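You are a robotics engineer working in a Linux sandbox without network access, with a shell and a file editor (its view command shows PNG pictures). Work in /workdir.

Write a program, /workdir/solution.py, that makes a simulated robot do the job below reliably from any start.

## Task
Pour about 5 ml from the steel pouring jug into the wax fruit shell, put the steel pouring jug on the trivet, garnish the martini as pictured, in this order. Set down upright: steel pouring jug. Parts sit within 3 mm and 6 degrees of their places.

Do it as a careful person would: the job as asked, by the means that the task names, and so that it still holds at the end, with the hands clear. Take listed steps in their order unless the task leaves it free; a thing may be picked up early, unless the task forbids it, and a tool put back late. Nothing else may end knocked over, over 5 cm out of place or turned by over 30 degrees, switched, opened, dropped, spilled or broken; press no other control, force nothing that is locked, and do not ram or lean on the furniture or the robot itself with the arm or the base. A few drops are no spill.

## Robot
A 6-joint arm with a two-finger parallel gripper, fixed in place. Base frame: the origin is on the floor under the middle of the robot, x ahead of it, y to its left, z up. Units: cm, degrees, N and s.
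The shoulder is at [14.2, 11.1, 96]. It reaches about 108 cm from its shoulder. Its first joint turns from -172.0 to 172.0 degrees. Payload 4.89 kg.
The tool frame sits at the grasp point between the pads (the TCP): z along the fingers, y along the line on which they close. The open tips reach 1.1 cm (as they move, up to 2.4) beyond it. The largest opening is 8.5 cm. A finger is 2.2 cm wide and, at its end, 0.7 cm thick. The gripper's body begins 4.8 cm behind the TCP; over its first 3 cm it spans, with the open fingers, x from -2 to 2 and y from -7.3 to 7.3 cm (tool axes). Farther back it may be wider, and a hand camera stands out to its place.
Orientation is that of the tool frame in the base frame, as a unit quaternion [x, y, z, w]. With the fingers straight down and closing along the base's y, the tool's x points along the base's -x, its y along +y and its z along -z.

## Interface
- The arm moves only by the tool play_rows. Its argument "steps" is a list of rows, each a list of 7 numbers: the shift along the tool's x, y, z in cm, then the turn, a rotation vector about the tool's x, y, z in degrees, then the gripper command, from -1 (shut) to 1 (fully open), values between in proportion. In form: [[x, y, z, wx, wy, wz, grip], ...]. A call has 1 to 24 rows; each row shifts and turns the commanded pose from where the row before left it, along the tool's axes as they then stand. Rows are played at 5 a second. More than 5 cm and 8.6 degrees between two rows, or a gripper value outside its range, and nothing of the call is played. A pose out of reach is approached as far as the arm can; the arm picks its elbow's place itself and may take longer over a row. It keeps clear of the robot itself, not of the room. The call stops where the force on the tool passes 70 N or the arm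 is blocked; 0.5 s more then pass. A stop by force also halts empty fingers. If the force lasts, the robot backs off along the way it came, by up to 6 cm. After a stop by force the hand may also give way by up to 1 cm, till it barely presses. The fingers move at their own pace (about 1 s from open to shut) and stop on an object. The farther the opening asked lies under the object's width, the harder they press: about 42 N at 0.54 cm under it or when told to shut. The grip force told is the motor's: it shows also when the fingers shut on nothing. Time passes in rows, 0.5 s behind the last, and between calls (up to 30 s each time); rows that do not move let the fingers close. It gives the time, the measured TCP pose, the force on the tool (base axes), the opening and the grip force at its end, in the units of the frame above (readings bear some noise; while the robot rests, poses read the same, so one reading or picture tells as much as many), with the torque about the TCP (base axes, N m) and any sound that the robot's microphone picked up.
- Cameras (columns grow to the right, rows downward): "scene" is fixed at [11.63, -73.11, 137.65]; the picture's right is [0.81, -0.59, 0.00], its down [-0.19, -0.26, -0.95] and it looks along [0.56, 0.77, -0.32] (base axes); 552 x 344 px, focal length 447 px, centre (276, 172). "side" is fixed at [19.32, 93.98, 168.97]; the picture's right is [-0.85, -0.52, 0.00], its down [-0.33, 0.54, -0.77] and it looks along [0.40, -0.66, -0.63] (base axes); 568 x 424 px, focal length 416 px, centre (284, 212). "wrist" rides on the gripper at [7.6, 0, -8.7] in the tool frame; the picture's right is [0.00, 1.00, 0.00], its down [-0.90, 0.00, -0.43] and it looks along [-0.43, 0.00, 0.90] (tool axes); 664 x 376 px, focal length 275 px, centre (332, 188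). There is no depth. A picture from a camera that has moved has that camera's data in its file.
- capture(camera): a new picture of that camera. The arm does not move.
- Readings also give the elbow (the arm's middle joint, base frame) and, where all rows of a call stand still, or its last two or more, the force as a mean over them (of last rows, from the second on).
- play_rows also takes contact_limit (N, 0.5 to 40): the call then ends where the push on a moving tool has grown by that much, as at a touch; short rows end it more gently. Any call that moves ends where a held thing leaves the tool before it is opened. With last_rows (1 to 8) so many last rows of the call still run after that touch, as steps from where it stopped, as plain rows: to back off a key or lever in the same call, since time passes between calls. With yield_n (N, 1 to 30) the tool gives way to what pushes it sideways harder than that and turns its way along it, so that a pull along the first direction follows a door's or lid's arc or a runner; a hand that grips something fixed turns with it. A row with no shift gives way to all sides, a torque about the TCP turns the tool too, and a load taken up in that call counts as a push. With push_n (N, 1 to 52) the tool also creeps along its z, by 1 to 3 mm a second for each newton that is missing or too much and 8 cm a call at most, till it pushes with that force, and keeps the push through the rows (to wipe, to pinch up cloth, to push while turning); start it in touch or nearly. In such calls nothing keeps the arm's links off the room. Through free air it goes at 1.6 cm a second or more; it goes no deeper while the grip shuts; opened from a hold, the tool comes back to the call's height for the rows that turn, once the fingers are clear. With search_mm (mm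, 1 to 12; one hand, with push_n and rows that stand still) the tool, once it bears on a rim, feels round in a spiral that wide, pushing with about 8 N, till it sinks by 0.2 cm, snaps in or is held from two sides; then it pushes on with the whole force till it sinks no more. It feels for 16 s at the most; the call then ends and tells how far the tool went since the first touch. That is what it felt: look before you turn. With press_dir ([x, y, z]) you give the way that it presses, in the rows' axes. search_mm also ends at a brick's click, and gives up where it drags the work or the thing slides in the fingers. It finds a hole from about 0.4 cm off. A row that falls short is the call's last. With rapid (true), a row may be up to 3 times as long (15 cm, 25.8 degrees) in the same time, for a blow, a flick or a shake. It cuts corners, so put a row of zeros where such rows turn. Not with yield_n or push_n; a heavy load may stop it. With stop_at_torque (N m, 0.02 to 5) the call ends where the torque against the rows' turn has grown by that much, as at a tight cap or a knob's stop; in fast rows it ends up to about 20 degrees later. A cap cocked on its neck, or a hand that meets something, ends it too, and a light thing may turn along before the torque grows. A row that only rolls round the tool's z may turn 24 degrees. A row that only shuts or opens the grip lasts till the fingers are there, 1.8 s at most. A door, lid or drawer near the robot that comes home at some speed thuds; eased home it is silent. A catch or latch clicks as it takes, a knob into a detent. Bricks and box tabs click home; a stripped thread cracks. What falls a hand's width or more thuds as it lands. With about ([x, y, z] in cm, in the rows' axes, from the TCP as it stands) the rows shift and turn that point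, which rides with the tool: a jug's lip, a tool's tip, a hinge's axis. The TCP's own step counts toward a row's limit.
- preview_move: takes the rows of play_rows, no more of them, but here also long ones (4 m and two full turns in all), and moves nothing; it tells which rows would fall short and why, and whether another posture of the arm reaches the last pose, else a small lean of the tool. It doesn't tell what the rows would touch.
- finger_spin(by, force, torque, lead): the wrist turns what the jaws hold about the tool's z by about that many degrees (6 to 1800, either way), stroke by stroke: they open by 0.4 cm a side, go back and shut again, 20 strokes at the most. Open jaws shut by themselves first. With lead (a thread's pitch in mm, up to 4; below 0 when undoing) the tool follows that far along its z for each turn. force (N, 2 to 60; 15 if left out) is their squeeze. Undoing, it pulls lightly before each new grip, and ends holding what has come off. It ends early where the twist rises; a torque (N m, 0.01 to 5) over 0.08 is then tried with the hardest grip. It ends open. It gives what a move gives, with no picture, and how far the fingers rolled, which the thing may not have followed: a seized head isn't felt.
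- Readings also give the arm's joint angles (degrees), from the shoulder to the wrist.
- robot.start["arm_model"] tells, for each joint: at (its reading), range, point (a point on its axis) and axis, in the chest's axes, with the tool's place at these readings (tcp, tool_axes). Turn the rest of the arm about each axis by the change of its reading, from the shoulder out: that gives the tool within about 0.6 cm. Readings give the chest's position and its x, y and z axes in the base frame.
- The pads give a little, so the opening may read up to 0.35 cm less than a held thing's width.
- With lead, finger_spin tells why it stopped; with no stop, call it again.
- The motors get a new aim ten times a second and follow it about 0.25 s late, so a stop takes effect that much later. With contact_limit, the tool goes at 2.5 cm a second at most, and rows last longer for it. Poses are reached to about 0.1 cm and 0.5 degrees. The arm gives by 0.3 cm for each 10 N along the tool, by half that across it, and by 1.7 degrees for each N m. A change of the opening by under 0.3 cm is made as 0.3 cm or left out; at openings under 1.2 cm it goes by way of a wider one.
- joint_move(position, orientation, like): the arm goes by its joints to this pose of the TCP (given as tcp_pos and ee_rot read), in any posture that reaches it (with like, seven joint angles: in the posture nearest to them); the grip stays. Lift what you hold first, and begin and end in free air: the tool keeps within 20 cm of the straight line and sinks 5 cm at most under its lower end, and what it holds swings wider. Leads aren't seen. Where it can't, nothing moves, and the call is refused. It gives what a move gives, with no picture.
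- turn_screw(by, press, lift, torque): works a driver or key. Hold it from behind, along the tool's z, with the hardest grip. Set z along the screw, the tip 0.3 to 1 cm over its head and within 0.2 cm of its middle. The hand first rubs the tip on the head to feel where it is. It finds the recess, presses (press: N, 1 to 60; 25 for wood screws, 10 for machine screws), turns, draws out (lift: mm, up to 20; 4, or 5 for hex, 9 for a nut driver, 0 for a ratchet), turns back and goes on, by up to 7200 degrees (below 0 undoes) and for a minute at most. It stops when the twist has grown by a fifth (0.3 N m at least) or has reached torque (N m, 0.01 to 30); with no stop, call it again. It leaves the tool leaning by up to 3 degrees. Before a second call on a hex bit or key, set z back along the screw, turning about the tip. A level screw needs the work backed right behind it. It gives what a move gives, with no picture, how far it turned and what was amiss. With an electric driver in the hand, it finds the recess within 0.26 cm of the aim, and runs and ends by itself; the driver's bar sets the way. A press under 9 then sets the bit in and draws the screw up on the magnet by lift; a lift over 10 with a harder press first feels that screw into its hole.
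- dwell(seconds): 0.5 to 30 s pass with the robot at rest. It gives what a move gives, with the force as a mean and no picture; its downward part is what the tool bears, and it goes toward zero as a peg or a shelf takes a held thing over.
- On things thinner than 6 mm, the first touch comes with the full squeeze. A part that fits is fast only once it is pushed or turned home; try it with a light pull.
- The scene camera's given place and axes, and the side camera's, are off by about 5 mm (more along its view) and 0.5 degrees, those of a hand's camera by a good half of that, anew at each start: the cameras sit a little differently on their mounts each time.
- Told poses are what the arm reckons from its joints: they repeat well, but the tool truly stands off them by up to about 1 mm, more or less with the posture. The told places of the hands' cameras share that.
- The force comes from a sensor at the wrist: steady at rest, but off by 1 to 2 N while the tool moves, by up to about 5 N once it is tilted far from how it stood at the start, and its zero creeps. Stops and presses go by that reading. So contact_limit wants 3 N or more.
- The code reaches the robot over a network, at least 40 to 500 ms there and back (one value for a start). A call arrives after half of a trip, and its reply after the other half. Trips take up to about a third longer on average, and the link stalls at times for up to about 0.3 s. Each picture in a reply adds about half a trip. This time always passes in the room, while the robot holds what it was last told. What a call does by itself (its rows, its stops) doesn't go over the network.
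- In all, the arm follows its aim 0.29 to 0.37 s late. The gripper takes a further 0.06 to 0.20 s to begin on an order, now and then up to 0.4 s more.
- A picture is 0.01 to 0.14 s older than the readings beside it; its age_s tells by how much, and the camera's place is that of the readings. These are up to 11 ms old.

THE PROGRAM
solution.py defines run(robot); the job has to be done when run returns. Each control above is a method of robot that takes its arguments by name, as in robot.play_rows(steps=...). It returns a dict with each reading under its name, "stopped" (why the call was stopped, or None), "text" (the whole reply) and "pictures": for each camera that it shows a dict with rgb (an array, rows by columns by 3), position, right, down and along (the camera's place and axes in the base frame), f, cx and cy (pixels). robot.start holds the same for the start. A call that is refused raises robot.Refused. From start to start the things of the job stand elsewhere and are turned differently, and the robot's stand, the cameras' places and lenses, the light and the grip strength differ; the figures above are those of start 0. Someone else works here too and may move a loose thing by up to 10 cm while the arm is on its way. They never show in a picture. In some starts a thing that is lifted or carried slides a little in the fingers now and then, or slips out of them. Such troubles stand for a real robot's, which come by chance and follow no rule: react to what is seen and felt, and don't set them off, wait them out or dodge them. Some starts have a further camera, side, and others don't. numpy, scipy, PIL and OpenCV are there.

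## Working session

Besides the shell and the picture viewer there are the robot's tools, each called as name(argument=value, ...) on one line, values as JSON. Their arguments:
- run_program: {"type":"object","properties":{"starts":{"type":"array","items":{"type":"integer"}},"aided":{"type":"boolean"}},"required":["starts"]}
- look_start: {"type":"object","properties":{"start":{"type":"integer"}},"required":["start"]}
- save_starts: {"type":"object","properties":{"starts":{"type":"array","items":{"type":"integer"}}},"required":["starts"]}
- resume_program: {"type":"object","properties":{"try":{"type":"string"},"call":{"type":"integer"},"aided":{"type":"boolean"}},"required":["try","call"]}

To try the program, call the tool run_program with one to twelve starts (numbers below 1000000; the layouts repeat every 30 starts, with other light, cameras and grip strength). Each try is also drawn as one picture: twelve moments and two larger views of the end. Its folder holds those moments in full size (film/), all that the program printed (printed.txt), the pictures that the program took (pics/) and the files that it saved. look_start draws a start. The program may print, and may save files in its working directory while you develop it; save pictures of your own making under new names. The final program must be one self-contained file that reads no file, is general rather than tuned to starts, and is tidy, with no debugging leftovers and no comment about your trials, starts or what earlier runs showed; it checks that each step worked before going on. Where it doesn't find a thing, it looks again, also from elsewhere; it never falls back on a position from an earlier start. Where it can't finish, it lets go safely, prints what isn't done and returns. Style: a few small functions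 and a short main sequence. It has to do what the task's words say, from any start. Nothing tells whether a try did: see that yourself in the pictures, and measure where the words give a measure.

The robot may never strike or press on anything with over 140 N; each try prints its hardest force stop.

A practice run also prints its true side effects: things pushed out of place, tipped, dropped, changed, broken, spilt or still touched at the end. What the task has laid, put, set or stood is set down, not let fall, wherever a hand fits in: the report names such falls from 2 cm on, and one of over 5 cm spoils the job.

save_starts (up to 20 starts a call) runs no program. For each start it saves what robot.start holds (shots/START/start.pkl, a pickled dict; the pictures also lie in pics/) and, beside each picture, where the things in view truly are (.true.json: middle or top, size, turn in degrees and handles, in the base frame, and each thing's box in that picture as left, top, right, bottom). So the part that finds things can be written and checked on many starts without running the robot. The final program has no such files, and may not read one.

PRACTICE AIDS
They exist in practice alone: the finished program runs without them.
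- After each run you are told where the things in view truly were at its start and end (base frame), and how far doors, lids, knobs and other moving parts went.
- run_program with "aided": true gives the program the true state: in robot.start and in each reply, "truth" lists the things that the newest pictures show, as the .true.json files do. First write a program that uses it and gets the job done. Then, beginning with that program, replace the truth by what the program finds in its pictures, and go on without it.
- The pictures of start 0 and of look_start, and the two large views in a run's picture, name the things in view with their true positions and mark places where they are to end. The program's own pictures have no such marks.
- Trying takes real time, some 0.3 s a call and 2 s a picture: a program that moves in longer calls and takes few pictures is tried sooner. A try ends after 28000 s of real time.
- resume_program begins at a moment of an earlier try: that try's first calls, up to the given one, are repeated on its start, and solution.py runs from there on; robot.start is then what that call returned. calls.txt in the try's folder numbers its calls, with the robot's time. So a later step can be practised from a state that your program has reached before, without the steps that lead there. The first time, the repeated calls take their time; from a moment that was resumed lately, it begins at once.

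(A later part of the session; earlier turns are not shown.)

```bash
cd /workdir && cat src/25_vision.py
```

```text
# ---------------------------------------------------------------- pictures and outline fitting

MOUNT = pose((7.62, 0, -8.64), np.array([[0, 1, 0], [-.9028, 0, -.4301], [-.4301, 0, .9028]]).T)
SHADES = dict(  # weights of the logarithms of red, green and blue
    dark=(-.33, -.33, -.33), light=(.33, .33, .33), pale=(-.6, .1, .9), grey=(-1.1, 0, 1.3), steel=(-1, -.2, .7), black=(-.6, -.3, .3),
    pink=(1.6, -3.4, 1.8), mint=(-1.2, 1.9, -.6), green=(-.9, 1.3, -.4), yellow=(.5, .5, -1), red=(.9, -.9, 0), brown=(.1, -.9, .3),
    violet=(.3, -1.5, 1.2), straw=(-2.4, 3.3, -.7))


def sample(image, uv):
    """Interpolated picture values at pixel places of any shape."""
    flat = uv.reshape(-1, 2).astype(np.float32)
    padded = np.vstack([flat, np.zeros((512 - len(flat) % 512, 2), np.float32)]).reshape(-1, 512, 2)
    values = cv2.remap(image, padded, None, cv2.INTER_LINEAR, borderMode=cv2.BORDER_REPLICATE)
    return values.reshape(-1, *image.shape[2:])[:len(flat)].reshape(uv.shape[:-1] + image.shape[2:])


def told_tool(picture):
    """The tool pose that goes with a wrist picture."""
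    axes = np.array([picture["right"], picture["down"], picture["along"]]).T
    return pose(picture["position"], Rotation.from_matrix(axes).as_matrix()) @ inv(MOUNT)


def finger_pieces(opening):
    """Convex pieces that cover the fingers in a wrist picture."""
    tip, y = tip_reach(opening), opening / 2
    pad = block((-1.12, 1.12), (y, y + .75), (tip - 3.8, tip))
    back = np.vstack([block((-.8, .8), (y + .7, y + 1.3), (tip - 4, tip - .6)), block((-1, 1), (y, y + 2.4), (tip - 5, tip - 3.8))])
    link = np.vstack([block((-2, 2), (y + .2, y + 2.9), (tip - 5.5, tip - 3.7)), block((-2, 2), (y * .4, y * .5 + 5.2), (-7.4, -6))])
    body = block((-2, 2), (-4, 4), (-7.4, -4.8))
    return [piece * [1, side, 1] for piece in (pad, back, link) for side in (1, -1)] + [body]


class View:
    """A wrist picture, the pose of the tool that took it and the mask of what the hand leaves free."""

    def __init__(self, picture, tool, opening, mount):
        self.tool, self.f, self.centre = tool, picture["f"], np.array([picture["cx"], picture["cy"]]) - .5
        self.log, self.shades, self.floor = np.log(picture["rgb"].astype(np.float32) + 12), {}, 0.
        self.remount(mount)
        self.free = np.pad(np.ones(np.subtract(self.log.shape[:2], 6), np.float32), 3)
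        self.free = self.behind(tool, finger_pieces(opening)).free

    def remount(self, mount):
        self.mount, self.camera = mount, self.tool @ mount

    def behind(self, T, pieces):
        """The same view without what some convex pieces hide."""
        view, cover = copy.copy(self), np.zeros_like(self.free)
        for piece in pieces:
            cv2.fillConvexPoly(cover, cv2.convexHull(self.project(apply(T, piece)).round().astype(np.int32)), 1)
        view.free = self.free * (1 - cv2.dilate(cover, np.ones((5, 5))))
        return view

    def project(self, points, camera=None):
        q = apply(inv(self.camera if camera is None else camera), points)
        return q[..., :2] / np.maximum(q[..., 2:], .5) * self.f + self.centre

    def shade(self, name, blur=.7):
        key = name.strip("±_"), blur
        if key not in self.shades:
            self.shades[key] = cv2.GaussianBlur(self.log @ np.float32(SHADES[key[0]]), None, blur)
        return self.shades[key]


def moved(T, looks):
    return [(shade, [apply(T, piece) for piece in pieces]) for shade, pieces in looks]


def outline(view, T, pieces, spacing, covers):
    """Points (in the thing's frame), outward picture normals and pixels along the outline of a union of convex pieces."""
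    hulls, points, normals, owners = [], [], [], []
    for k, piece in enumerate([*pieces, *covers]):
        uv = view.project(apply(T, piece)).astype(np.float32)
        order = cv2.convexHull(uv, returnPoints=False)[:, 0]
        order = np.r_[order, order[0]]
        sides = np.diff(uv[order], axis=0)
        run = np.r_[0, np.cumsum(np.linalg.norm(sides, axis=1))]
        at = np.linspace(0, run[-1], int(np.clip(run[-1] / spacing, 8, 300)), endpoint=False) + 1e-3
        side_normals = unit(sides[:, ::-1] * [1, -1])
        hulls.append((side_normals, np.sum(side_normals * uv[order[:-1]], 1)))
        points.append(np.array([np.interp(at, run, c) for c in piece[order].T]).T)
        normals.append(side_normals[np.searchsorted(run, at).clip(1, len(sides)) - 1])
        owners.append(np.full(len(at), k))
    points, normals, owners = map(np.concatenate, (points, normals, owners))
    uv = view.project(apply(T, points))
    shown = (owners < len(pieces)) & (apply(T, points)[:, 2] > view.floor)
    for k, (side_normals, offsets) in enumerate(hulls):
        shown &= (owners == k) | ((uv @ side_normals.T - offsets).max(1) > .3)
    return points[shown], normals[shown], uv[shown]


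def edges(view, T, looks, spacing=2.5, masked=True):
    """For each look (shade, pieces) of a thing that shows: its number, its shade and its outline.

    A shade with ± may be stronger or weaker than its background; one with _ lies behind the first look."""
    for k, (shade, pieces) in enumerate(looks):
        found = outline(view, T, pieces, spacing, looks[0][1] * ("_" in shade))
        shown = sample(view.free, found[2]) > (.9 if masked else -1)
        if shown.sum() > 2:
            yield k, shade, *(part[shown] for part in found)


def edge_offsets(view, shade, normals, uv, reach):
    """How far along each normal the nearest strong edge lies, and how clear it is (0 to 1)."""
    steps = np.arange(-reach - 1, reach + 1.01, .5)
    places = uv[:, None] + steps[:, None] * normals[:, None]
    profile = ndimage.uniform_filter1d(sample(view.shade(shade), places), 3, axis=0, mode="nearest")
    drop = (profile[:, :-4] - profile[:, 4:]) * (sample(view.free, places[:, 2:-2]) > .9)
    drop, steps = abs(drop) if "±" in shade else drop, steps[2:-2]
    best = (drop * np.exp(-.5 * (steps / reach) ** 2))[:, 1:-1].argmax(1) + 1
    left, peak, right = (drop[np.arange(len(uv)), best + k] for k in (-1, 0, 1))
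    fine = .25 * (right - left) / np.maximum(2 * peak - left - right, 1e-6)
    return steps[best] + fine.clip(-.5, .5), np.clip(peak / .12 - .15, 0, 1) * (abs(fine) < .5)


def motion(project):
    """Pixel motion per unit of each of the six pose steps."""
    return (np.stack([project(D) for D in SMALL_STEPS], -1) - project(np.eye(4))[..., None]) * 1e2


SMALL_STEPS = [nudge(step) for step in np.eye(6) * 1e-2]


def refine(looks, T, views, slack, reaches=(5, 4, 3, 2, 2), mount_slack=None):
    """Fit a thing's pose to the edges in the views; slack is how far it may move along and about its own axes.

    With mount_slack the views' camera may move on the hand, too. Gives the share of the outline on edges and the pose."""
    start, mount, swell = T, views[0].mount, np.eye(len(looks))
    prior = 1 / np.maximum(np.r_[slack, mount_slack or [0] * 6, [.15] * len(looks)], 1e-4) ** 2
    for reach in reaches:
        rows, found = [], []
        for view in views:
            for k, shade, points, normals, uv in edges(view, T, looks):
                by_thing = motion(lambda D: view.project(apply(T @ D, points)))
                by_mount = motion(lambda D: view.project(apply(T, points), view.tool @ D @ view.mount)) if mount_slack else 0 * by_thing
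                rows.append(np.c_[np.einsum("nk,nkj->nj", normals, np.dstack([by_thing, by_mount])), swell[[k] * len(uv)]])
                found.append(edge_offsets(view, shade, normals, uv, reach))
        if not rows:
            return 0., start
        rows, (offsets, clear) = np.vstack(rows), np.hstack(found)
        so_far = np.r_[step_of(inv(start) @ T), step_of(views[0].mount @ inv(mount)), [0] * len(looks)]
        step = np.zeros(len(prior))
        for scale in reach * np.array([.7, .5, .4, .35, .35]):
            weights = clear / (1 + ((offsets - rows @ step) / scale) ** 2) ** 2
            step = np.linalg.solve(rows.T * weights @ rows + np.diag(prior), rows.T @ (weights * offsets) - prior * so_far)
        T = T @ nudge(step[:6])
        for view in views if mount_slack else ():
            view.remount(nudge(step[6:12]) @ view.mount)
    return np.sum(clear * (abs(offsets - rows @ step) < 1.2)) / (len(clear) + 15), T


def scan(looks, T, views, offsets, blur):
    """Score a pose at each world offset by the edges along its outline. Gives the best score and pose."""
    total, count = np.zeros((2, len(offsets)))
    for view in views:
        if sample(view.free, view.project(apply(T, looks[0][1][0]).mean(0) + offsets)).any() or len(views) < 4:
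            for _, shade, points, normals, _ in edges(view, T, looks, 3 * blur, masked=False):
                uv, image = view.project(apply(T, points) + offsets[:, None]), view.shade(shade, blur * .7)
                drop, seen = sample(image, uv - blur * normals) - sample(image, uv + blur * normals), sample(view.free, uv)
                total += (np.tanh((abs(drop) - .03 if "±" in shade else drop) / .15) * seen).sum(1)
                count += seen.sum(1) * .8 + .2 * len(points)
    scores = total / (count + 15)
    return scores.max(), pose(offsets[scores.argmax()]) @ T


def best(scored, count=1):
    return sorted(scored, key=lambda pair: -pair[0])[:count]


def lattice(reach, step, axes=(X, Y)):
    """Offsets within a reach along some axes."""
    steps = np.array(list(itertools.product(np.arange(-(reach // step), reach // step + 1) * step, repeat=len(axes))))
    return steps[np.linalg.norm(steps, axis=1) <= reach] @ np.array(axes)


def mount_by_pads(view):
    """The camera's place on the hand, from where it sees the open pads."""
    face = np.array([[x * side, 4.29, z] for x, z in ((1.12, -2.7), (1.12, .7), (.79, 1.11)) for side in (1, -1)])
    pad = np.vstack([face, face + [0, .11, 0]])
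    looks, bare = [("dark", [pad, pad * [1, -1, 1]])], copy.copy(view)
    bare.free = np.float32(np.indices(view.free.shape)[0] < view.project(apply(view.tool, [1.1, 4.3, -2.1]))[1])
    guess = scan(looks, view.tool, [bare], lattice(1.1, .15, (X, Y, Z)), 2)[1]
    return inv(refine(looks, guess, [bare], [.3, .3, .3, 0, 0, 0])[1]) @ view.tool @ view.mount
```

```bash
cd /workdir && cat src/30_things.py
```

```text
# ---------------------------------------------------------------- the things, each in a frame at the middle of its foot

@dataclass(eq=False)
class Thing:
    name: str
    solids: list                # slabs and cones that cover it
    middle: tuple = (0, 0, 0)   # the point to look at
    looks: list = ()            # (shade, convex pieces) pairs
    side_looks: list = ()       # the same when it lies or is seen from the side, where they differ
    held_looks: list = ()       # the same when it is in the hand
    yaws: list = (0,)           # the turns that tell its upright poses apart
    falls: list = ()            # the ways it lies when it has fallen over
    slack: tuple = (0, 0, 5)    # how freely it tilts and turns when upright
    play: tuple = ()            # how freely it then shifts and turns between the pads
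    sunk: float = 0.            # how much of its foot a slot may hide
    size: float = 2.            # about half its width
    grips: list = ()            # (cost, tool pose, width)
    seat: "Seat" = None         # where it belongs
    seated: bool = False
    place: np.ndarray = None    # its pose in the room or, once seated, on its base
    sure: bool = False          # whether a close look has borne the pose out

    @property
    def pose(self):
        return self.seat.base.pose @ self.place if self.seated else self.place

    @pose.setter
    def pose(self, T):
        self.place = inv(self.seat.base.pose) @ T if self.seated else T

    def mark_seated(self, seated):
        T, self.seated = self.pose, seated
        self.pose = T

    def centre(self):
        return apply(self.pose, self.middle)

    def pieces(self):
        return [skin([solid])[:, :3] for solid in self.solids]


@dataclass
class Seat:
    base: Thing
    mouth: np.ndarray       # a thing's pose on the base as it begins to enter
    depth: float
    period: int = 15        # the turn after which it sits the same
    askew: float = 0.       # the cost of setting it down at other turns; 0 if it doesn't go in then
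    lean: np.ndarray = None  # how the thing leans as it is let go, if not upright

    def pose(self, yaw=0., height=0.):
        """The thing's pose at a height over its seat."""
        return self.base.pose @ self.mouth @ turn(Z, yaw) @ shift(z=height - self.depth) @ (np.eye(4) if self.lean is None else self.lean)

    def yaws(self):
        misses = {yaw: abs(wrap(yaw, self.period)) for yaw in ALL_ROUND}
        return [(self.askew * (miss > 0) * (1 + miss / 90), yaw) for yaw, miss in misses.items() if self.askew or not miss]


def grips(point, width, azimuths, leans, *depths, ideal=0.):
    """Ways to hold a thing with the finger tips a depth beyond a point, deep ones preferred; a positive lean raises the camera."""
    return [(abs(lean - ideal) / 40 + 3 * (max(depths) - depth),
             pose(point) @ turn(Z, azimuth) @ FINGERS_DOWN @ turn(Y, lean) @ shift(z=depth - tip_reach(width)), width)
            for azimuth in azimuths for lean in leans for depth in depths]


def petals(count, foot, reach, top):
    oval = ring(1, n=14)
    along = (1 + oval[:, 0]) / 2
    petal = np.c_[.1 + (reach - .1) * along, .54 * oval[:, 1], foot + (top - foot) * along]
    return [apply(turn(Z, 360 / count * k), petal) for k in range(count)]


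def swirl_lobes():
    profile = (1.53, 0), (1.7, .3), (1.66, .85), (1.18, 1.38), (.3, 2), (0, 2), (0, 0)
    lobe = np.array([apply(turn(Z, angle - 13 * z), [radius * share, 0, z])
                     for radius, z in profile for angle, share in ((-22.5, .83), (-8, .96), (0, 1), (8, .96), (22.5, .83))])
    return [apply(turn(Z, 45 * k), lobe) for k in range(8)]


def uneven_ring(radii, z):
    return ring(np.interp(np.linspace(0, len(radii), 48, endpoint=False), range(len(radii)), radii, period=len(radii)), z)


def rounded_plate(half_x, half_y, radius, z):
    corner = ring(radius, z, n=24)
    return corner + np.sign(corner[:, :2].round(6)) @ [[half_x - radius, 0, 0], [0, half_y - radius, 0]]


ALL_ROUND = range(0, 360, 15)
LIP = np.array([6., 0, 15.5])
BOARD_TOP, GARNISH_TOP, MARTINI_TOP, TRIVET_TOP, WICK_TOP = 1.8, 1.4, 15.9, 1.8, 8.4
JUG_RIM = "steel", [np.vstack([ring(5.2, 15.5, n=96), LIP + [0, .33, 0], LIP - [0, .33, 0]])]
MARTINI_FOOT = [("light", [ring(3.41, .22, n=64)]), ("±light", [lathe((3.7, 0), (3.7, .16), n=64)])]
SHELL_WALL = np.array([2.1, 2.04, 2, 2.1, 2.07, 2.22, 2.23, 2.05, 2.15, 2.16, 2.17, 2.11, 2.15, 2.17, 2.17, 2.13])
SHELL_MOUTH = np.array([1.47, 1.47, 1.42, 1.42, 1.47, 1.42, 1.26, 1.5, 1.43, 1.35, 1.34, 1.35, 1.35, 1.41, 1.41, 1.45])

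jug = Thing(
    "steel pouring jug", [cone(5.2, 5.2, 0, 15.5), cone(.5, 1.4, 12.5, 15.5, (4.6, 0)), slab(2.3, 1.2, 3.2, 14.3, (-7.4, 0))], (0, 0, 15.5),
    [JUG_RIM, ("±steel", [np.array([[x, y, z] for x, z in ((-5.6, 13.8), (-7.4, 14.25), (-8.9, 13)) for y in (-1.2, 1.2)])])],
    held_looks=[JUG_RIM, ("yellow", [ring(4.95, .9)])], yaws=range(0, 360, 6), play=(.15, .05, .1, 1, 1.5, 2), size=6,
    grips=[grip for side in (1, -1) for grip in grips(apply(turn(Z, side * 133), (5.1, 0, 13.8)), .6, [side * 223], [30], 1.9)])
shell = Thing(
    "wax fruit shell", [cone(1.7, 2.2, 0, 2.1)], (0, 0, 2),
    [("grey", [np.vstack([uneven_ring(SHELL_WALL * share, z) for share, z in ((.75, .2), (.91, .8), (1, 1.5), (1, 1.98))])]),
     ("dark", [uneven_ring(SHELL_MOUTH, 2.07)])],
    yaws=range(0, 360, 20), grips=grips((0, 0, 1.5), 4.2, ALL_ROUND, (0, -10, 10), .3))
trivet = Thing("trivet", [cone(9, 9, 0, TRIVET_TOP)], (0, 0, TRIVET_TOP), [("steel", [lathe((8.9, .9), (8.9, TRIVET_TOP))])], slack=(0, 0, 0), size=9)
board = Thing(
    "serving board", [slab(12, 7, 0, BOARD_TOP)], (0, 0, BOARD_TOP),
    [("±brown", [rounded_plate(12, 7, 1.5, BOARD_TOP - .07)]), ("dark", [ring(.24, BOARD_TOP - .09, (.82, -4.03), 16)]),
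     ("dark", [block((4.88, 10.14), (-4.4, -3.98), [BOARD_TOP - .09])])],
    yaws=range(0, 360, 4), size=10)
martini = Thing(
    "martini candle",
    [cone(3.7, 3.7, 0, .4), cone(.4, .4, 0, 9), cone(.7, 3.8, 8.7, 13.5), cone(3.8, 4.85, 13.5, 16.4), cone(.1, .1, 16, 17.1)], (0, 0, 14),
    [("light", [ring(4.5, MARTINI_TOP)]), ("dark", [block((-2.88, -2.12), (-2.47, .47), [MARTINI_TOP - .04])]),
     ("dark", [ring(.38, MARTINI_TOP - .04, (-1.2, 2.8), 16)]), ("±dark", [ring(1.6, MARTINI_TOP - .04, (2.4, 0))]),
     ("_yellow", [lathe((.7, 9), (3.87, 13.8))])],
    [("yellow", [lathe((.7, 9), (3.87, 13.8))]), ("_grey", [lathe((3.87, 13.8), (4.6, MARTINI_TOP - .1))])],
    MARTINI_FOOT, range(0, 360, 10), [turn(Y, 86)], play=(.03, .02, .03, .2, 1, .2), size=5,
    grips=grips((0, 0, 6), .76, ALL_ROUND, (-56, -62, -68, 70, 80, 90), 1.5, ideal=-64))
shot = Thing(
    "shot glass candle", [cone(1.85, 2.15, 0, 5.75), cone(.1, .1, 5.7, WICK_TOP)], (0, 0, 4.5),
    [("pink", [ring(2.06, 5.7)]), ("_pink", [lathe((1.78, .84), (2.04, 5.4))]), ("mint", [lathe((.105, 5.9), (.105, WICK_TOP - .04), n=8)])],
    [("pink", [lathe((1.78, .84), (2.08, 5.7))])],
    falls=[turn(Y, 86)], slack=(.3, .3, 0), size=2.5, grips=grips((0, 0, 4.6), 4.2, ALL_ROUND, (0, -20, 20, -45, 45, -60, 60, 72, 82), 1.1))
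swirl = Thing(
    "wax cream swirl", [cone(1.6, 1.6, 0, .9), cone(1.6, .3, .9, 2)], (0, 0, 1), [("pale", swirl_lobes()), ("dark", [ring(.17, 1.92, n=12)])],
    yaws=(0, 15, 30), falls=[turn(Y, 35) @ turn(Z, roll) for roll in (0, 22)], grips=grips((0, 0, .6), 3.3, ALL_ROUND, (0, -10, 10, -20, 20, -35, 35, -50, 50), .35, .1))
blossom = Thing(
    "wax jasmine blossom", [cone(.17, .17, 0, 2.6), cone(.4, 1.8, 2.6, 3.4), cone(1.8, 1.3, 3.4, 4)], (0, 0, 3),
    [("grey", petals(6, 2.7, 1.86, 3.45) + [lathe((.2, 2.85), (1.08, 3.8), n=12)]), ("_green", [lathe((.1, 0), (.16, .12), (.16, 2.55), n=12)]),
     ("yellow", [lathe((.37, 3.15), (.18, 3.6), n=12)])],
    yaws=range(0, 60, 15), falls=[turn(Y, tilt) @ turn(Z, roll) for tilt in (43, 65) for roll in (0, 30)], slack=(3, 3, 8), sunk=1.1,
    grips=grips((0, 0, 3.45), 3.5, ALL_ROUND, range(-60, 61, 15), .8, .5, ideal=-20))
sign = Thing(
    "name sign", [slab(2.5, .15, 0, 4)], (0, 0, 2.5), [("black", [block((-2.5, 2.5), (-.15, .15), (0, 4))])],
    yaws=range(0, 180, 12), falls=[turn(X, 90)], slack=(2, .5, 5), sunk=1., size=2.5, grips=grips((0, 0, 2.8), .3, (0, 180), (0, -15, 15, -30, 30), .7))
lime = Thing(
    "wax lime slice", [slab(1.7, .3, 0, 3.4)], (0, 0, 1.7),
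    [("green", [apply(shift(z=1.7) @ turn(X, 90), lathe((1.68, -.2), (1.68, .2), (1.45, -.36), (1.45, .36)))])],
    yaws=range(0, 180, 15), falls=[turn(X, 90)], slack=(2, 0, 5), sunk=.7, grips=grips((0, 0, 2.3), .6, (0, 180), (0, -15, 15, -30, 30), .6))
straw = Thing(
    "striped wax straw", [cone(.3, .3, 0, 8)], (0, 0, 5),
    [("violet", [lathe((.29, 0), (.29, 8), n=12)]), ("red", [lathe((.29, 7.3), (.29, 8), n=12)])],
    falls=[turn(Y, 90)], slack=(2, 2, 0), sunk=1.2, grips=grips((0, 0, 6.2), .6, ALL_ROUND, (0, -20, -45, 15), 1.4, ideal=-15))
garnish_board = Thing(
    "garnish board", [slab(12, 12, 0, GARNISH_TOP)], (0, 0, GARNISH_TOP), [("straw", [rounded_plate(12, 12, 1, GARNISH_TOP)])],
    yaws=range(0, 90, 4), size=12)
leaflet = Thing(
    "leaflet", [slab(7 - .22 * z, 21.2, z, z + 3, (7 + .22 * z, 0)) for z in range(0, 27, 3)], (1, 0, 2),
    [("pale", [apply(turn(Y, 24), block([0], (-21, 21), (0, 29.7)))])], yaws=range(-12, 13, 2), size=12)
workshop = Thing(  # the fittings round the work, from the trivet's place
    "workshop", [slab(13, 20, 0, 14, (11, -33)), slab(40, 20, 0, 3, (0, -30)), slab(10, 20, 0, 24, (24, -15)), slab(10, 99, 0, 80, (42, 50)),
                 slab(7.5, 1.8, 0, 1.6, (.4, 32)), slab(11, 9, 0, 3, (1.5, 108)), slab(20, 20, 0, 16, (24, 137)), slab(20, 20, 0, 6, (9, 147))])

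jug.seat = Seat(trivet, shift(z=TRIVET_TOP), 0)
martini.seat = Seat(board, shift(-6, 1, BOARD_TOP), .5, 360, 3)
shot.seat = Seat(board, shift(6, 3, BOARD_TOP), .7)
swirl.seat = Seat(shot, shift(z=WICK_TOP), 2.8)
blossom.seat = Seat(board, shift(.82, -4.03, BOARD_TOP), 1.2, 60, .3)
sign.seat = Seat(board, shift(7.51, -4.19, BOARD_TOP), 1., 180)
straw.seat = Seat(martini, shift(-1.2, 2.8, MARTINI_TOP), 1.9)
lime.seat = Seat(martini, shift(-2.5, -1, MARTINI_TOP) @ turn(Z, 90), .7, 180)
shell.seat = Seat(martini, shift(2.4, 0, MARTINI_TOP), .5, 360, .2)
GARNISH = [martini, shot, swirl, blossom, sign, straw, lime, shell]
LOOSE = [jug, *GARNISH]
THINGS = LOOSE + [board, trivet, garnish_board, leaflet, workshop]


def space(*without):
    """What the arm must keep clear of; till the tall things are found, that is all up to their height."""
    unseen = [] if jug.sure and martini.sure else [(shift(130, 0, TABLE), [slab(105, 200, 0, 19)])]
    return Space(placed(*without) + unseen)


def placed(*without):
    return [(thing.pose, thing.solids) for thing in THINGS if thing.pose is not None and thing not in without]


def rested(thing, T):
    """A pose of a thing, raised or lowered onto what it would rest on there."""
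    if tilt_of(T) > 15:
        lowest = apply(T, np.vstack(thing.pieces()))[:, 2].min()
        return shift(z=np.clip(lowest, TABLE - .2, TABLE + BOARD_TOP) - lowest) @ T
    level, foot = TABLE, np.array([[T[0, 3], T[1, 3], TABLE + .5, 0]])
    for base, top in ((garnish_board, GARNISH_TOP - thing.sunk), (board, BOARD_TOP), (trivet, TRIVET_TOP)) if thing.seat else ():
        if base.pose is not None and Space([(base.pose, base.solids)], 0).gap(foot) == 0:
            level = TABLE + top
    if thing.seat and thing.seat.base.pose is not None and np.linalg.norm((thing.seat.pose() - T)[:2, 3]) < 1.2:
        level = thing.seat.pose()[2, 3]
    return shift(z=level - T[2, 3]) @ T
```

```bash
cd /workdir && cat src/40_hand.py src/50_find.py
```

```text
# ---------------------------------------------------------------- moving and looking

class Trouble(Exception):
    """A step did not work."""


class Arm:
    """The robot, with what it holds (held), that thing's pose in the tool frame (hold) and the tool pose that took it (taken)."""

    def __init__(self, robot):
        self.robot, self.asked, self.mount = robot, FULL_OPEN, MOUNT
        self.held = self.hold = self.taken = None
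        self.note(robot.start)
        self.aim = self.tool
        self.picture_offset = pose((self.tool - told_tool(robot.start["pictures"]["wrist"]))[:3, 3])

    def note(self, reading):
        self.reading, self.opening = reading, float(np.clip(reading["opening"], 0, FULL_OPEN))
        self.tool = pose(reading["tcp_pos"], Rotation.from_quat(reading["ee_rot"]).as_matrix())

    def play(self, path, **options):
        """Follow a list of poses. Tells whether the arm came through without a stop."""
        for part in (path[i:i + 24] for i in range(0, len(path), 24)):
            rows = [[*map(float, step_of(inv(a) @ b)), self.asked / FULL_OPEN * 2 - 1] for a, b in zip([self.aim] + part, part)]
            self.note(self.robot.play_rows(steps=rows, **options))
            if self.reading["stopped"] or "out of reach" in self.reading["text"]:
                self.aim = self.tool
                return False
            lag = step_of(inv(part[-1]) @ self.tool)
            self.aim = part[-1] @ nudge(lag / 4 / max(1, np.linalg.norm(lag[:3])))
        return True

    def move(self, T, pace=1., **options):
        return self.play(line(self.aim, T, pace, eased=True), **options)

    def grip(self, opening):
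        self.asked = float(np.clip(opening, 0, FULL_OPEN))
        self.play([self.aim])

    def grips(self):
        return self.reading["gripper_force"] > 8 and self.opening > max(.1, self.asked + .1)

    def look(self):
        picture = self.robot.capture(camera="wrist")["pictures"]["wrist"]
        view = View(picture, self.picture_offset @ told_tool(picture), self.opening, self.mount)
        view.held, view.hold = self.held, self.hold
        return view

    def load(self):
        return carried(self.hold, skin(self.held.solids)) if self.held else np.zeros((0, 4))

    def travel(self, T, pace=1.):
        """Go to a pose by a way that is clear."""
        legs = route(self.aim, T, self.opening, self.load(), space(self.held), pace)
        if legs is None:
            raise Trouble("no clear way for the arm")
        if not all(self.play(part) for part in (legs if self.held else [sum(legs, [])])):
            raise Trouble("the arm was held up on its way")


def raised(T, back, height):
    """A pose drawn back and lifted, and brought nearer if it is out of easy reach then."""
    T = T @ shift(z=-back)
    T, inward = shift(z=max(0, height - T[2, 3])) @ T, unit((SHOULDER - apply(T, -HAND * Z)) * [1, 1, 0])
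    options = (pose(inward * way) @ T for way in range(0, 30, 2))
    return next((P for P in options if joints(P) is not None and joints(P)[2] > 28), T)


def detours(A, B, leg, tilting):
    """Lists of poses from A to B: plain ones first, then ones found by growing random ways out from both ends."""
    yield [A, B]
    for height, back in itertools.product((0, 101, 106, 112, 118), (0, 5, 11)):
        yield [A, raised(A, back, height), raised(B, back, height), B]
    dice, trees = np.random.default_rng(0), ([[A]], [[B]])
    for side in (0, 1) * 500:
        way, size = trees[side][int(len(trees[side]) * dice.random() ** .6)], dice.choice((2, 5, 9))
        twist = turn(dice.normal(size=3) * (tilting, tilting, 3) * size)
        T = pose(way[-1][:3, 3] + dice.normal((-.2, 0, .5 * (way[-1][2, 3] < 118)), 1) * size, (twist @ way[-1])[:3, :3])
        if leg(way[-1], T) is not None:
            trees[side].append(way + [T])
            other = min(trees[1 - side], key=lambda other: apart(other[-1], T) @ (1, .3))
            yield (way + [T] + other[::-1])[::1 - 2 * side]


def route(A, B, opening, load, obstacles, pace):
    """Legs (lists of poses) of a clear way from A to B, or None."""
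    ends, known = [obstacles.room(T, opening, load) - .15 for T in (A, B)], {}

    def clear(T):
        need = min(1.2, *(end + np.linalg.norm((T - P)[:3, 3]) / 12 for end, P in zip(ends, (A, B))))
        return obstacles.room(T, opening, load) > max(need, -5)

    def leg(a, b):
        key = a.tobytes() + b.tobytes()
        if key not in known:
            turns = (0, 360, -360) if effort(a, b) > .3 else (0,)
            known[key] = next((line(a, b, pace, extra, eased=len(load) > 0) * int(apart(a, b).max() > .01)
                               for extra in turns if all(map(clear, line(a, b, .6, extra)[::-1]))), None)
        return known[key]

    for way in detours(A, B, leg, len(load) == 0):
        if all(leg(a, b) is not None for a, b in itertools.pairwise(way)):
            legs = []
            while len(way) > 1:
                skip = next(k for k in range(len(way) - 1, 0, -1) if leg(way[0], way[k]) is not None)
                legs, way = legs + [leg(way[0], way[skip])], way[skip:]
            return legs


def viewpoints(arm, centre, distance, bearings, subject=None, azimuths=range(0, 360, 30)):
    """Clear tool poses of one orientation that show a point at the given places in the picture (degrees right and down)."""
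    obstacles, load, screens = space(arm.held), arm.load(), Space(placed(arm.held, subject, workshop))
    eyes = -apply(MOUNT, unit(np.c_[np.tan(np.radians(bearings)), np.ones(len(bearings))])[:, None] * (distance + np.c_[[0, 3, 7, 12, 20]]))
    options = []
    for azimuth, lean, sway in itertools.product(azimuths, (0, -20, 20, -40, 40), (0, -20, 20, -35, 35)):
        facing = pose(centre) @ turn(Z, azimuth) @ FINGERS_DOWN @ turn(Y, lean) @ turn(X, sway)
        cameras = apply(facing, eyes[:, 0] + MOUNT[:3, 3])
        hidden = np.mean([screens.gap(balls(centre + 2.5 * unit(camera - centre), camera, .8)) < 0 for camera in cameras])
        cost = 3 * effort(arm.aim, facing @ pose(eyes[0, 0])) + (abs(lean) + abs(sway)) / 50 + 4 * hidden
        options += [(cost + 1.3 * k, [facing @ pose(eye) for eye in eyes[:, k]]) for k in range(5)]
    for _, poses in sorted(options, key=lambda option: option[0]):
        if all(obstacles.room(T, arm.opening, load) > 1.2 for T in poses):
            return poses
    raise Trouble("no place to look from")


def views_from(arm, poses, pace=1.):
    views = []
    for T in poses:
        arm.travel(T, pace)
        views.append(arm.look())
    return views


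def views_on_arrival(arm, T, pace=1.):
    """Go to a pose, looking from both sides of it on the way and from the pose itself."""
    obstacles, load = space(arm.held), arm.load()
    sides = sorted((shift(z=1.5) @ T @ shift(-2, side) for side in (-6, 6)), key=lambda P: apart(arm.aim, P)[0])
    return views_from(arm, [P for P in sides if obstacles.room(P, arm.opening, load) > .8] + [T], pace)


# ---------------------------------------------------------------- finding things

CLOSE, WIDE = ((-26, -7), (0, -21), (26, -7)), ((-20, -14), (0, -4), (20, -14))
LEAST_SUPPORT = .33
ROW = {jug: 18, shell: 35, board: 55, garnish_board: 82}    # about how far along the table from the trivet to search first


def ways_to_rest(thing):
    """Upright and fallen: the looks, the turns, the axes along which it may be off and the slack in height, tilt and turn."""
    upright = thing.looks, [turn(Z, yaw) for yaw in thing.yaws], (X, Y), (0, *thing.slack)
    turns = [turn(Z, heading) @ fall for fall in thing.falls for heading in range(0, 360, 15)]
    return [upright] + [(thing.side_looks or thing.looks, turns, (X, Y, Z), (.4, 6, 6, 8 * (len(thing.falls) > 1)))] * bool(turns)


def unhidden(views, thing, T):
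    """The views without what hides a thing at a pose: other things in front of it, and the slot it stands in."""
    centre = apply(T, thing.middle)
    for view in views:
        depth, view = apply(inv(view.camera), centre)[2] + (thing.size > 8) * 30, copy.copy(view)
        view.floor = T[2, 3] + max(thing.sunk, thing.seat.depth * (T[2, 3] > TABLE + 5)) + .15 if thing.sunk and tilt_of(T) < 15 else 0.
        for other in LOOSE:
            P = view.tool @ view.hold if other is view.held else other.pose
            if other is not thing and P is not None:
                pieces = [(piece, apply(inv(view.camera) @ P, piece)[:, 2]) for piece in other.pieces() if apply(P, piece)[:, 2].max() > centre[2]]
                view = view.behind(P, [piece for piece, depths in pieces if depths.min() > .5 and depths.mean() < depth])
        yield view


def fit(thing, centre, views, step):
    """The support and the pose of the best fit of a thing near a point, in any of its ways to rest."""
    found = []
    for fallen, (looks, turns, axes, slack) in enumerate(ways_to_rest(thing)):
        poses = [rested(thing, pose(centre) @ R @ inv(pose(thing.middle))) for R in turns]
        shown, offsets = list(unhidden(views, thing, poses[0])), lattice(step * (3.1 if fallen else 6.1), step, axes)
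        for _, T in best([scan(looks, T, shown, offsets, 3) for T in poses], 3):
            support, T = refine(looks, rested(thing, T), shown, [.4, .4, *slack], (7, 5, 4, 3, 2, 2))
            found.append((support * (1 if not fallen else .95 if tilt_of(T) > 15 else .7), T))
    return best(found)[0]


def refit(thing, views, turning=True):
    """The corrected pose of a thing that should not have moved."""
    looks, _, axes, slack = ways_to_rest(thing)[-1 if tilt_of(thing.pose) > 15 else 0]
    if thing.side_looks and apply(inv(thing.pose), views[-1].camera[:3, 3])[2] < thing.middle[2] + 3:
        looks, turning = thing.side_looks, len(axes) > 2
    views = list(unhidden(views, thing, thing.pose))
    guess = scan(looks, thing.pose, views, lattice(.46, .15, axes), 2)[1]
    support, T = refine(looks, guess, views, np.multiply([.5, .5, *slack], [.4] * 3 + [.4 * turning] * 3))
    log("refit", thing.name, support, step_of(inv(thing.pose) @ T), len(views))
    if support < LEAST_SUPPORT * .7:
        thing.sure = False
        raise Trouble(f"the {thing.name} is not where it was")
    return T


def sweep(thing, views, middle, reach, count=5):
    """The supports and poses of the likeliest finds of a thing round a point, on the table or on a board."""
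    step, blur = (.4, 2) if thing.size < 4 else (.7, 3) if thing.size < 8 else (1, 4)
    offsets = np.vstack([lattice(7, step) + height * Z for height in ((.2, 1.4) if thing in GARNISH else (0,))])
    found, kept, others = [], [], Space(placed(thing, board, garnish_board, trivet), 0)
    for looks, turns, _, _ in ways_to_rest(thing):
        poses = [R @ inv(pose(thing.middle)) for R in turns[::2 if len(turns) < 30 else 3]]
        poses = [shift(z=TABLE - apply(T, np.vstack(thing.pieces()))[:, 2].min()) @ T for T in poses]
        for place in middle * [1, 1, 0] + lattice(reach, 9.8):
            found += best([scan(looks, pose(place) @ T, views, offsets, blur) for T in poses], 2)
    for _, T in best(found, len(found)):
        centre = apply(T, thing.middle)
        new = all(np.linalg.norm(centre - apply(P, thing.middle)) > 2.5 for _, P in kept)
        if new and len(kept) < count and others.gap(np.r_[centre, 0][None]) > .5:
            kept.append(fit(thing, centre, views, max(.39, step * .8)))
    log("sweep", thing.name, *[np.r_[s, apply(T, thing.middle)] for s, T in best(kept, 2)])
    return [(support, T) for support, T in best(kept, count) if support > LEAST_SUPPORT]


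def inspect(arm, thing, T):
    """Look closely at a pose where a thing may be, and take its true one if it is there. Gives the views then."""
    centre, distance = apply(T, thing.middle), 11 + 2.1 * thing.size
    views = views_from(arm, viewpoints(arm, centre, distance, CLOSE, thing))
    support, found = fit(thing, centre, views, distance / 45)
    log("inspect", thing.name, support, found[:3, 3] - T[:3, 3], tilt_of(found))
    thing.sure = support > LEAST_SUPPORT
    if thing.sure:
        thing.pose = found
        return views


def along_table(y):
    return apply(trivet.pose, (-21, y, 0))


def locate(arm, thing):
    """Get a close fix on a thing, searching round its last place and then the whole work area if need be. Gives the close views."""
    last = along_table(ROW.get(thing, ROW[garnish_board])) if thing.pose is None else np.r_[thing.centre()[:2], TABLE]
    views = thing.pose is not None and inspect(arm, thing, thing.pose)
    row = sorted(map(along_table, range(0, 120, 22)), key=lambda spot: np.linalg.norm(spot - last))
    spots = iter([last, *(last + lattice(11, 11)[[0, 4, 1, 3]]), *row])
    while not views:
        spot = next(spots, None)
        if spot is None:
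            raise Trouble(f"the {thing.name} was not found")
        wide = views_from(arm, viewpoints(arm, spot, 26 + 2 * thing.size, WIDE))
        for _, T in sweep(thing, wide, spot, 15, 4)[:2]:
            views = views or inspect(arm, thing, T)
    return views


def spot(thing, views, middle, reach):
    """Take the best find of a thing in some views, if there is a good one."""
    thing.pose = next((T for _, T in sweep(thing, views, middle, reach)), thing.pose)


def remount(arm, views, mount):
    arm.mount = mount
    for view in views:
        view.remount(mount)


def set_by_pads(arm, views):
    remount(arm, views, nudge(np.median([step_of(mount_by_pads(view) @ inv(MOUNT)) for view in views], 0)) @ MOUNT)


def calibrate(arm):
    """Find how the camera is turned on the hand, from views of the serving board from three sides."""
    locate(arm, board)
    views = [view for azimuth in (330, 90, 210)
             for view in views_from(arm, viewpoints(arm, board.centre(), 24, CLOSE[::2], board, (azimuth, azimuth + 30)))]
    views = list(unhidden(views, board, board.pose))
    support, board.pose = refine(board.looks, board.pose, views, [.3, .3, 0, 0, 0, 2], (6, 4, 3, 3, 2, 2, 2), [.003] * 3 + [.5] * 3)
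    log("calibrated", support, step_of(views[0].mount @ inv(MOUNT)))
    if support < LEAST_SUPPORT * 1.4:
        raise Trouble(f"the {board.name} is not where it was")
    arm.mount = views[0].mount


def find_trivet(arm):
    """Find the trivet at the right end of the table, and with it the fittings round the work. Gives the views."""
    views = []
    for x, y in (52, -18), (52, -34), (58, -4), (58, -46):
        views += views_from(arm, [shift(x, y, 127) @ FINGERS_DOWN @ turn(Y, -10)])
        set_by_pads(arm, views)
        for support, T in sweep(trivet, views, np.array([76, -28, 0]), 30)[:1] if len(views) > 1 else ():
            if support > .6:
                trivet.pose, workshop.pose, leaflet.pose = T, T, T @ shift(-4, 63)
                return views
    raise Trouble(f"the {trivet.name} was not found")


def survey(arm):
    """Find everything, from far and then from nearer."""
    views = find_trivet(arm)[:1] + [views_from(arm, viewpoints(arm, along_table(y), 46, [(0, -10)]))[0] for y in (15, 42, 68, 94)]
    set_by_pads(arm, views)
    spot(leaflet, views, leaflet.centre(), 10)
    for thing in jug, garnish_board, board, shell:
        spot(thing, views, along_table(ROW[thing]), 15)
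    if garnish_board.pose is None:
        locate(arm, garnish_board)
    middle = garnish_board.centre()
    views = views[3:] + [view for y in (-5, 9) for view in views_from(arm, viewpoints(arm, middle + y * Y, 36, WIDE[::2]))]
    for thing in martini, shot, lime, straw, sign, swirl, blossom:
        spot(thing, views, middle, 35 if thing is martini else 22)
    for thing in martini, jug, *(thing for thing in GARNISH if thing.pose is None):
        locate(arm, thing)
```

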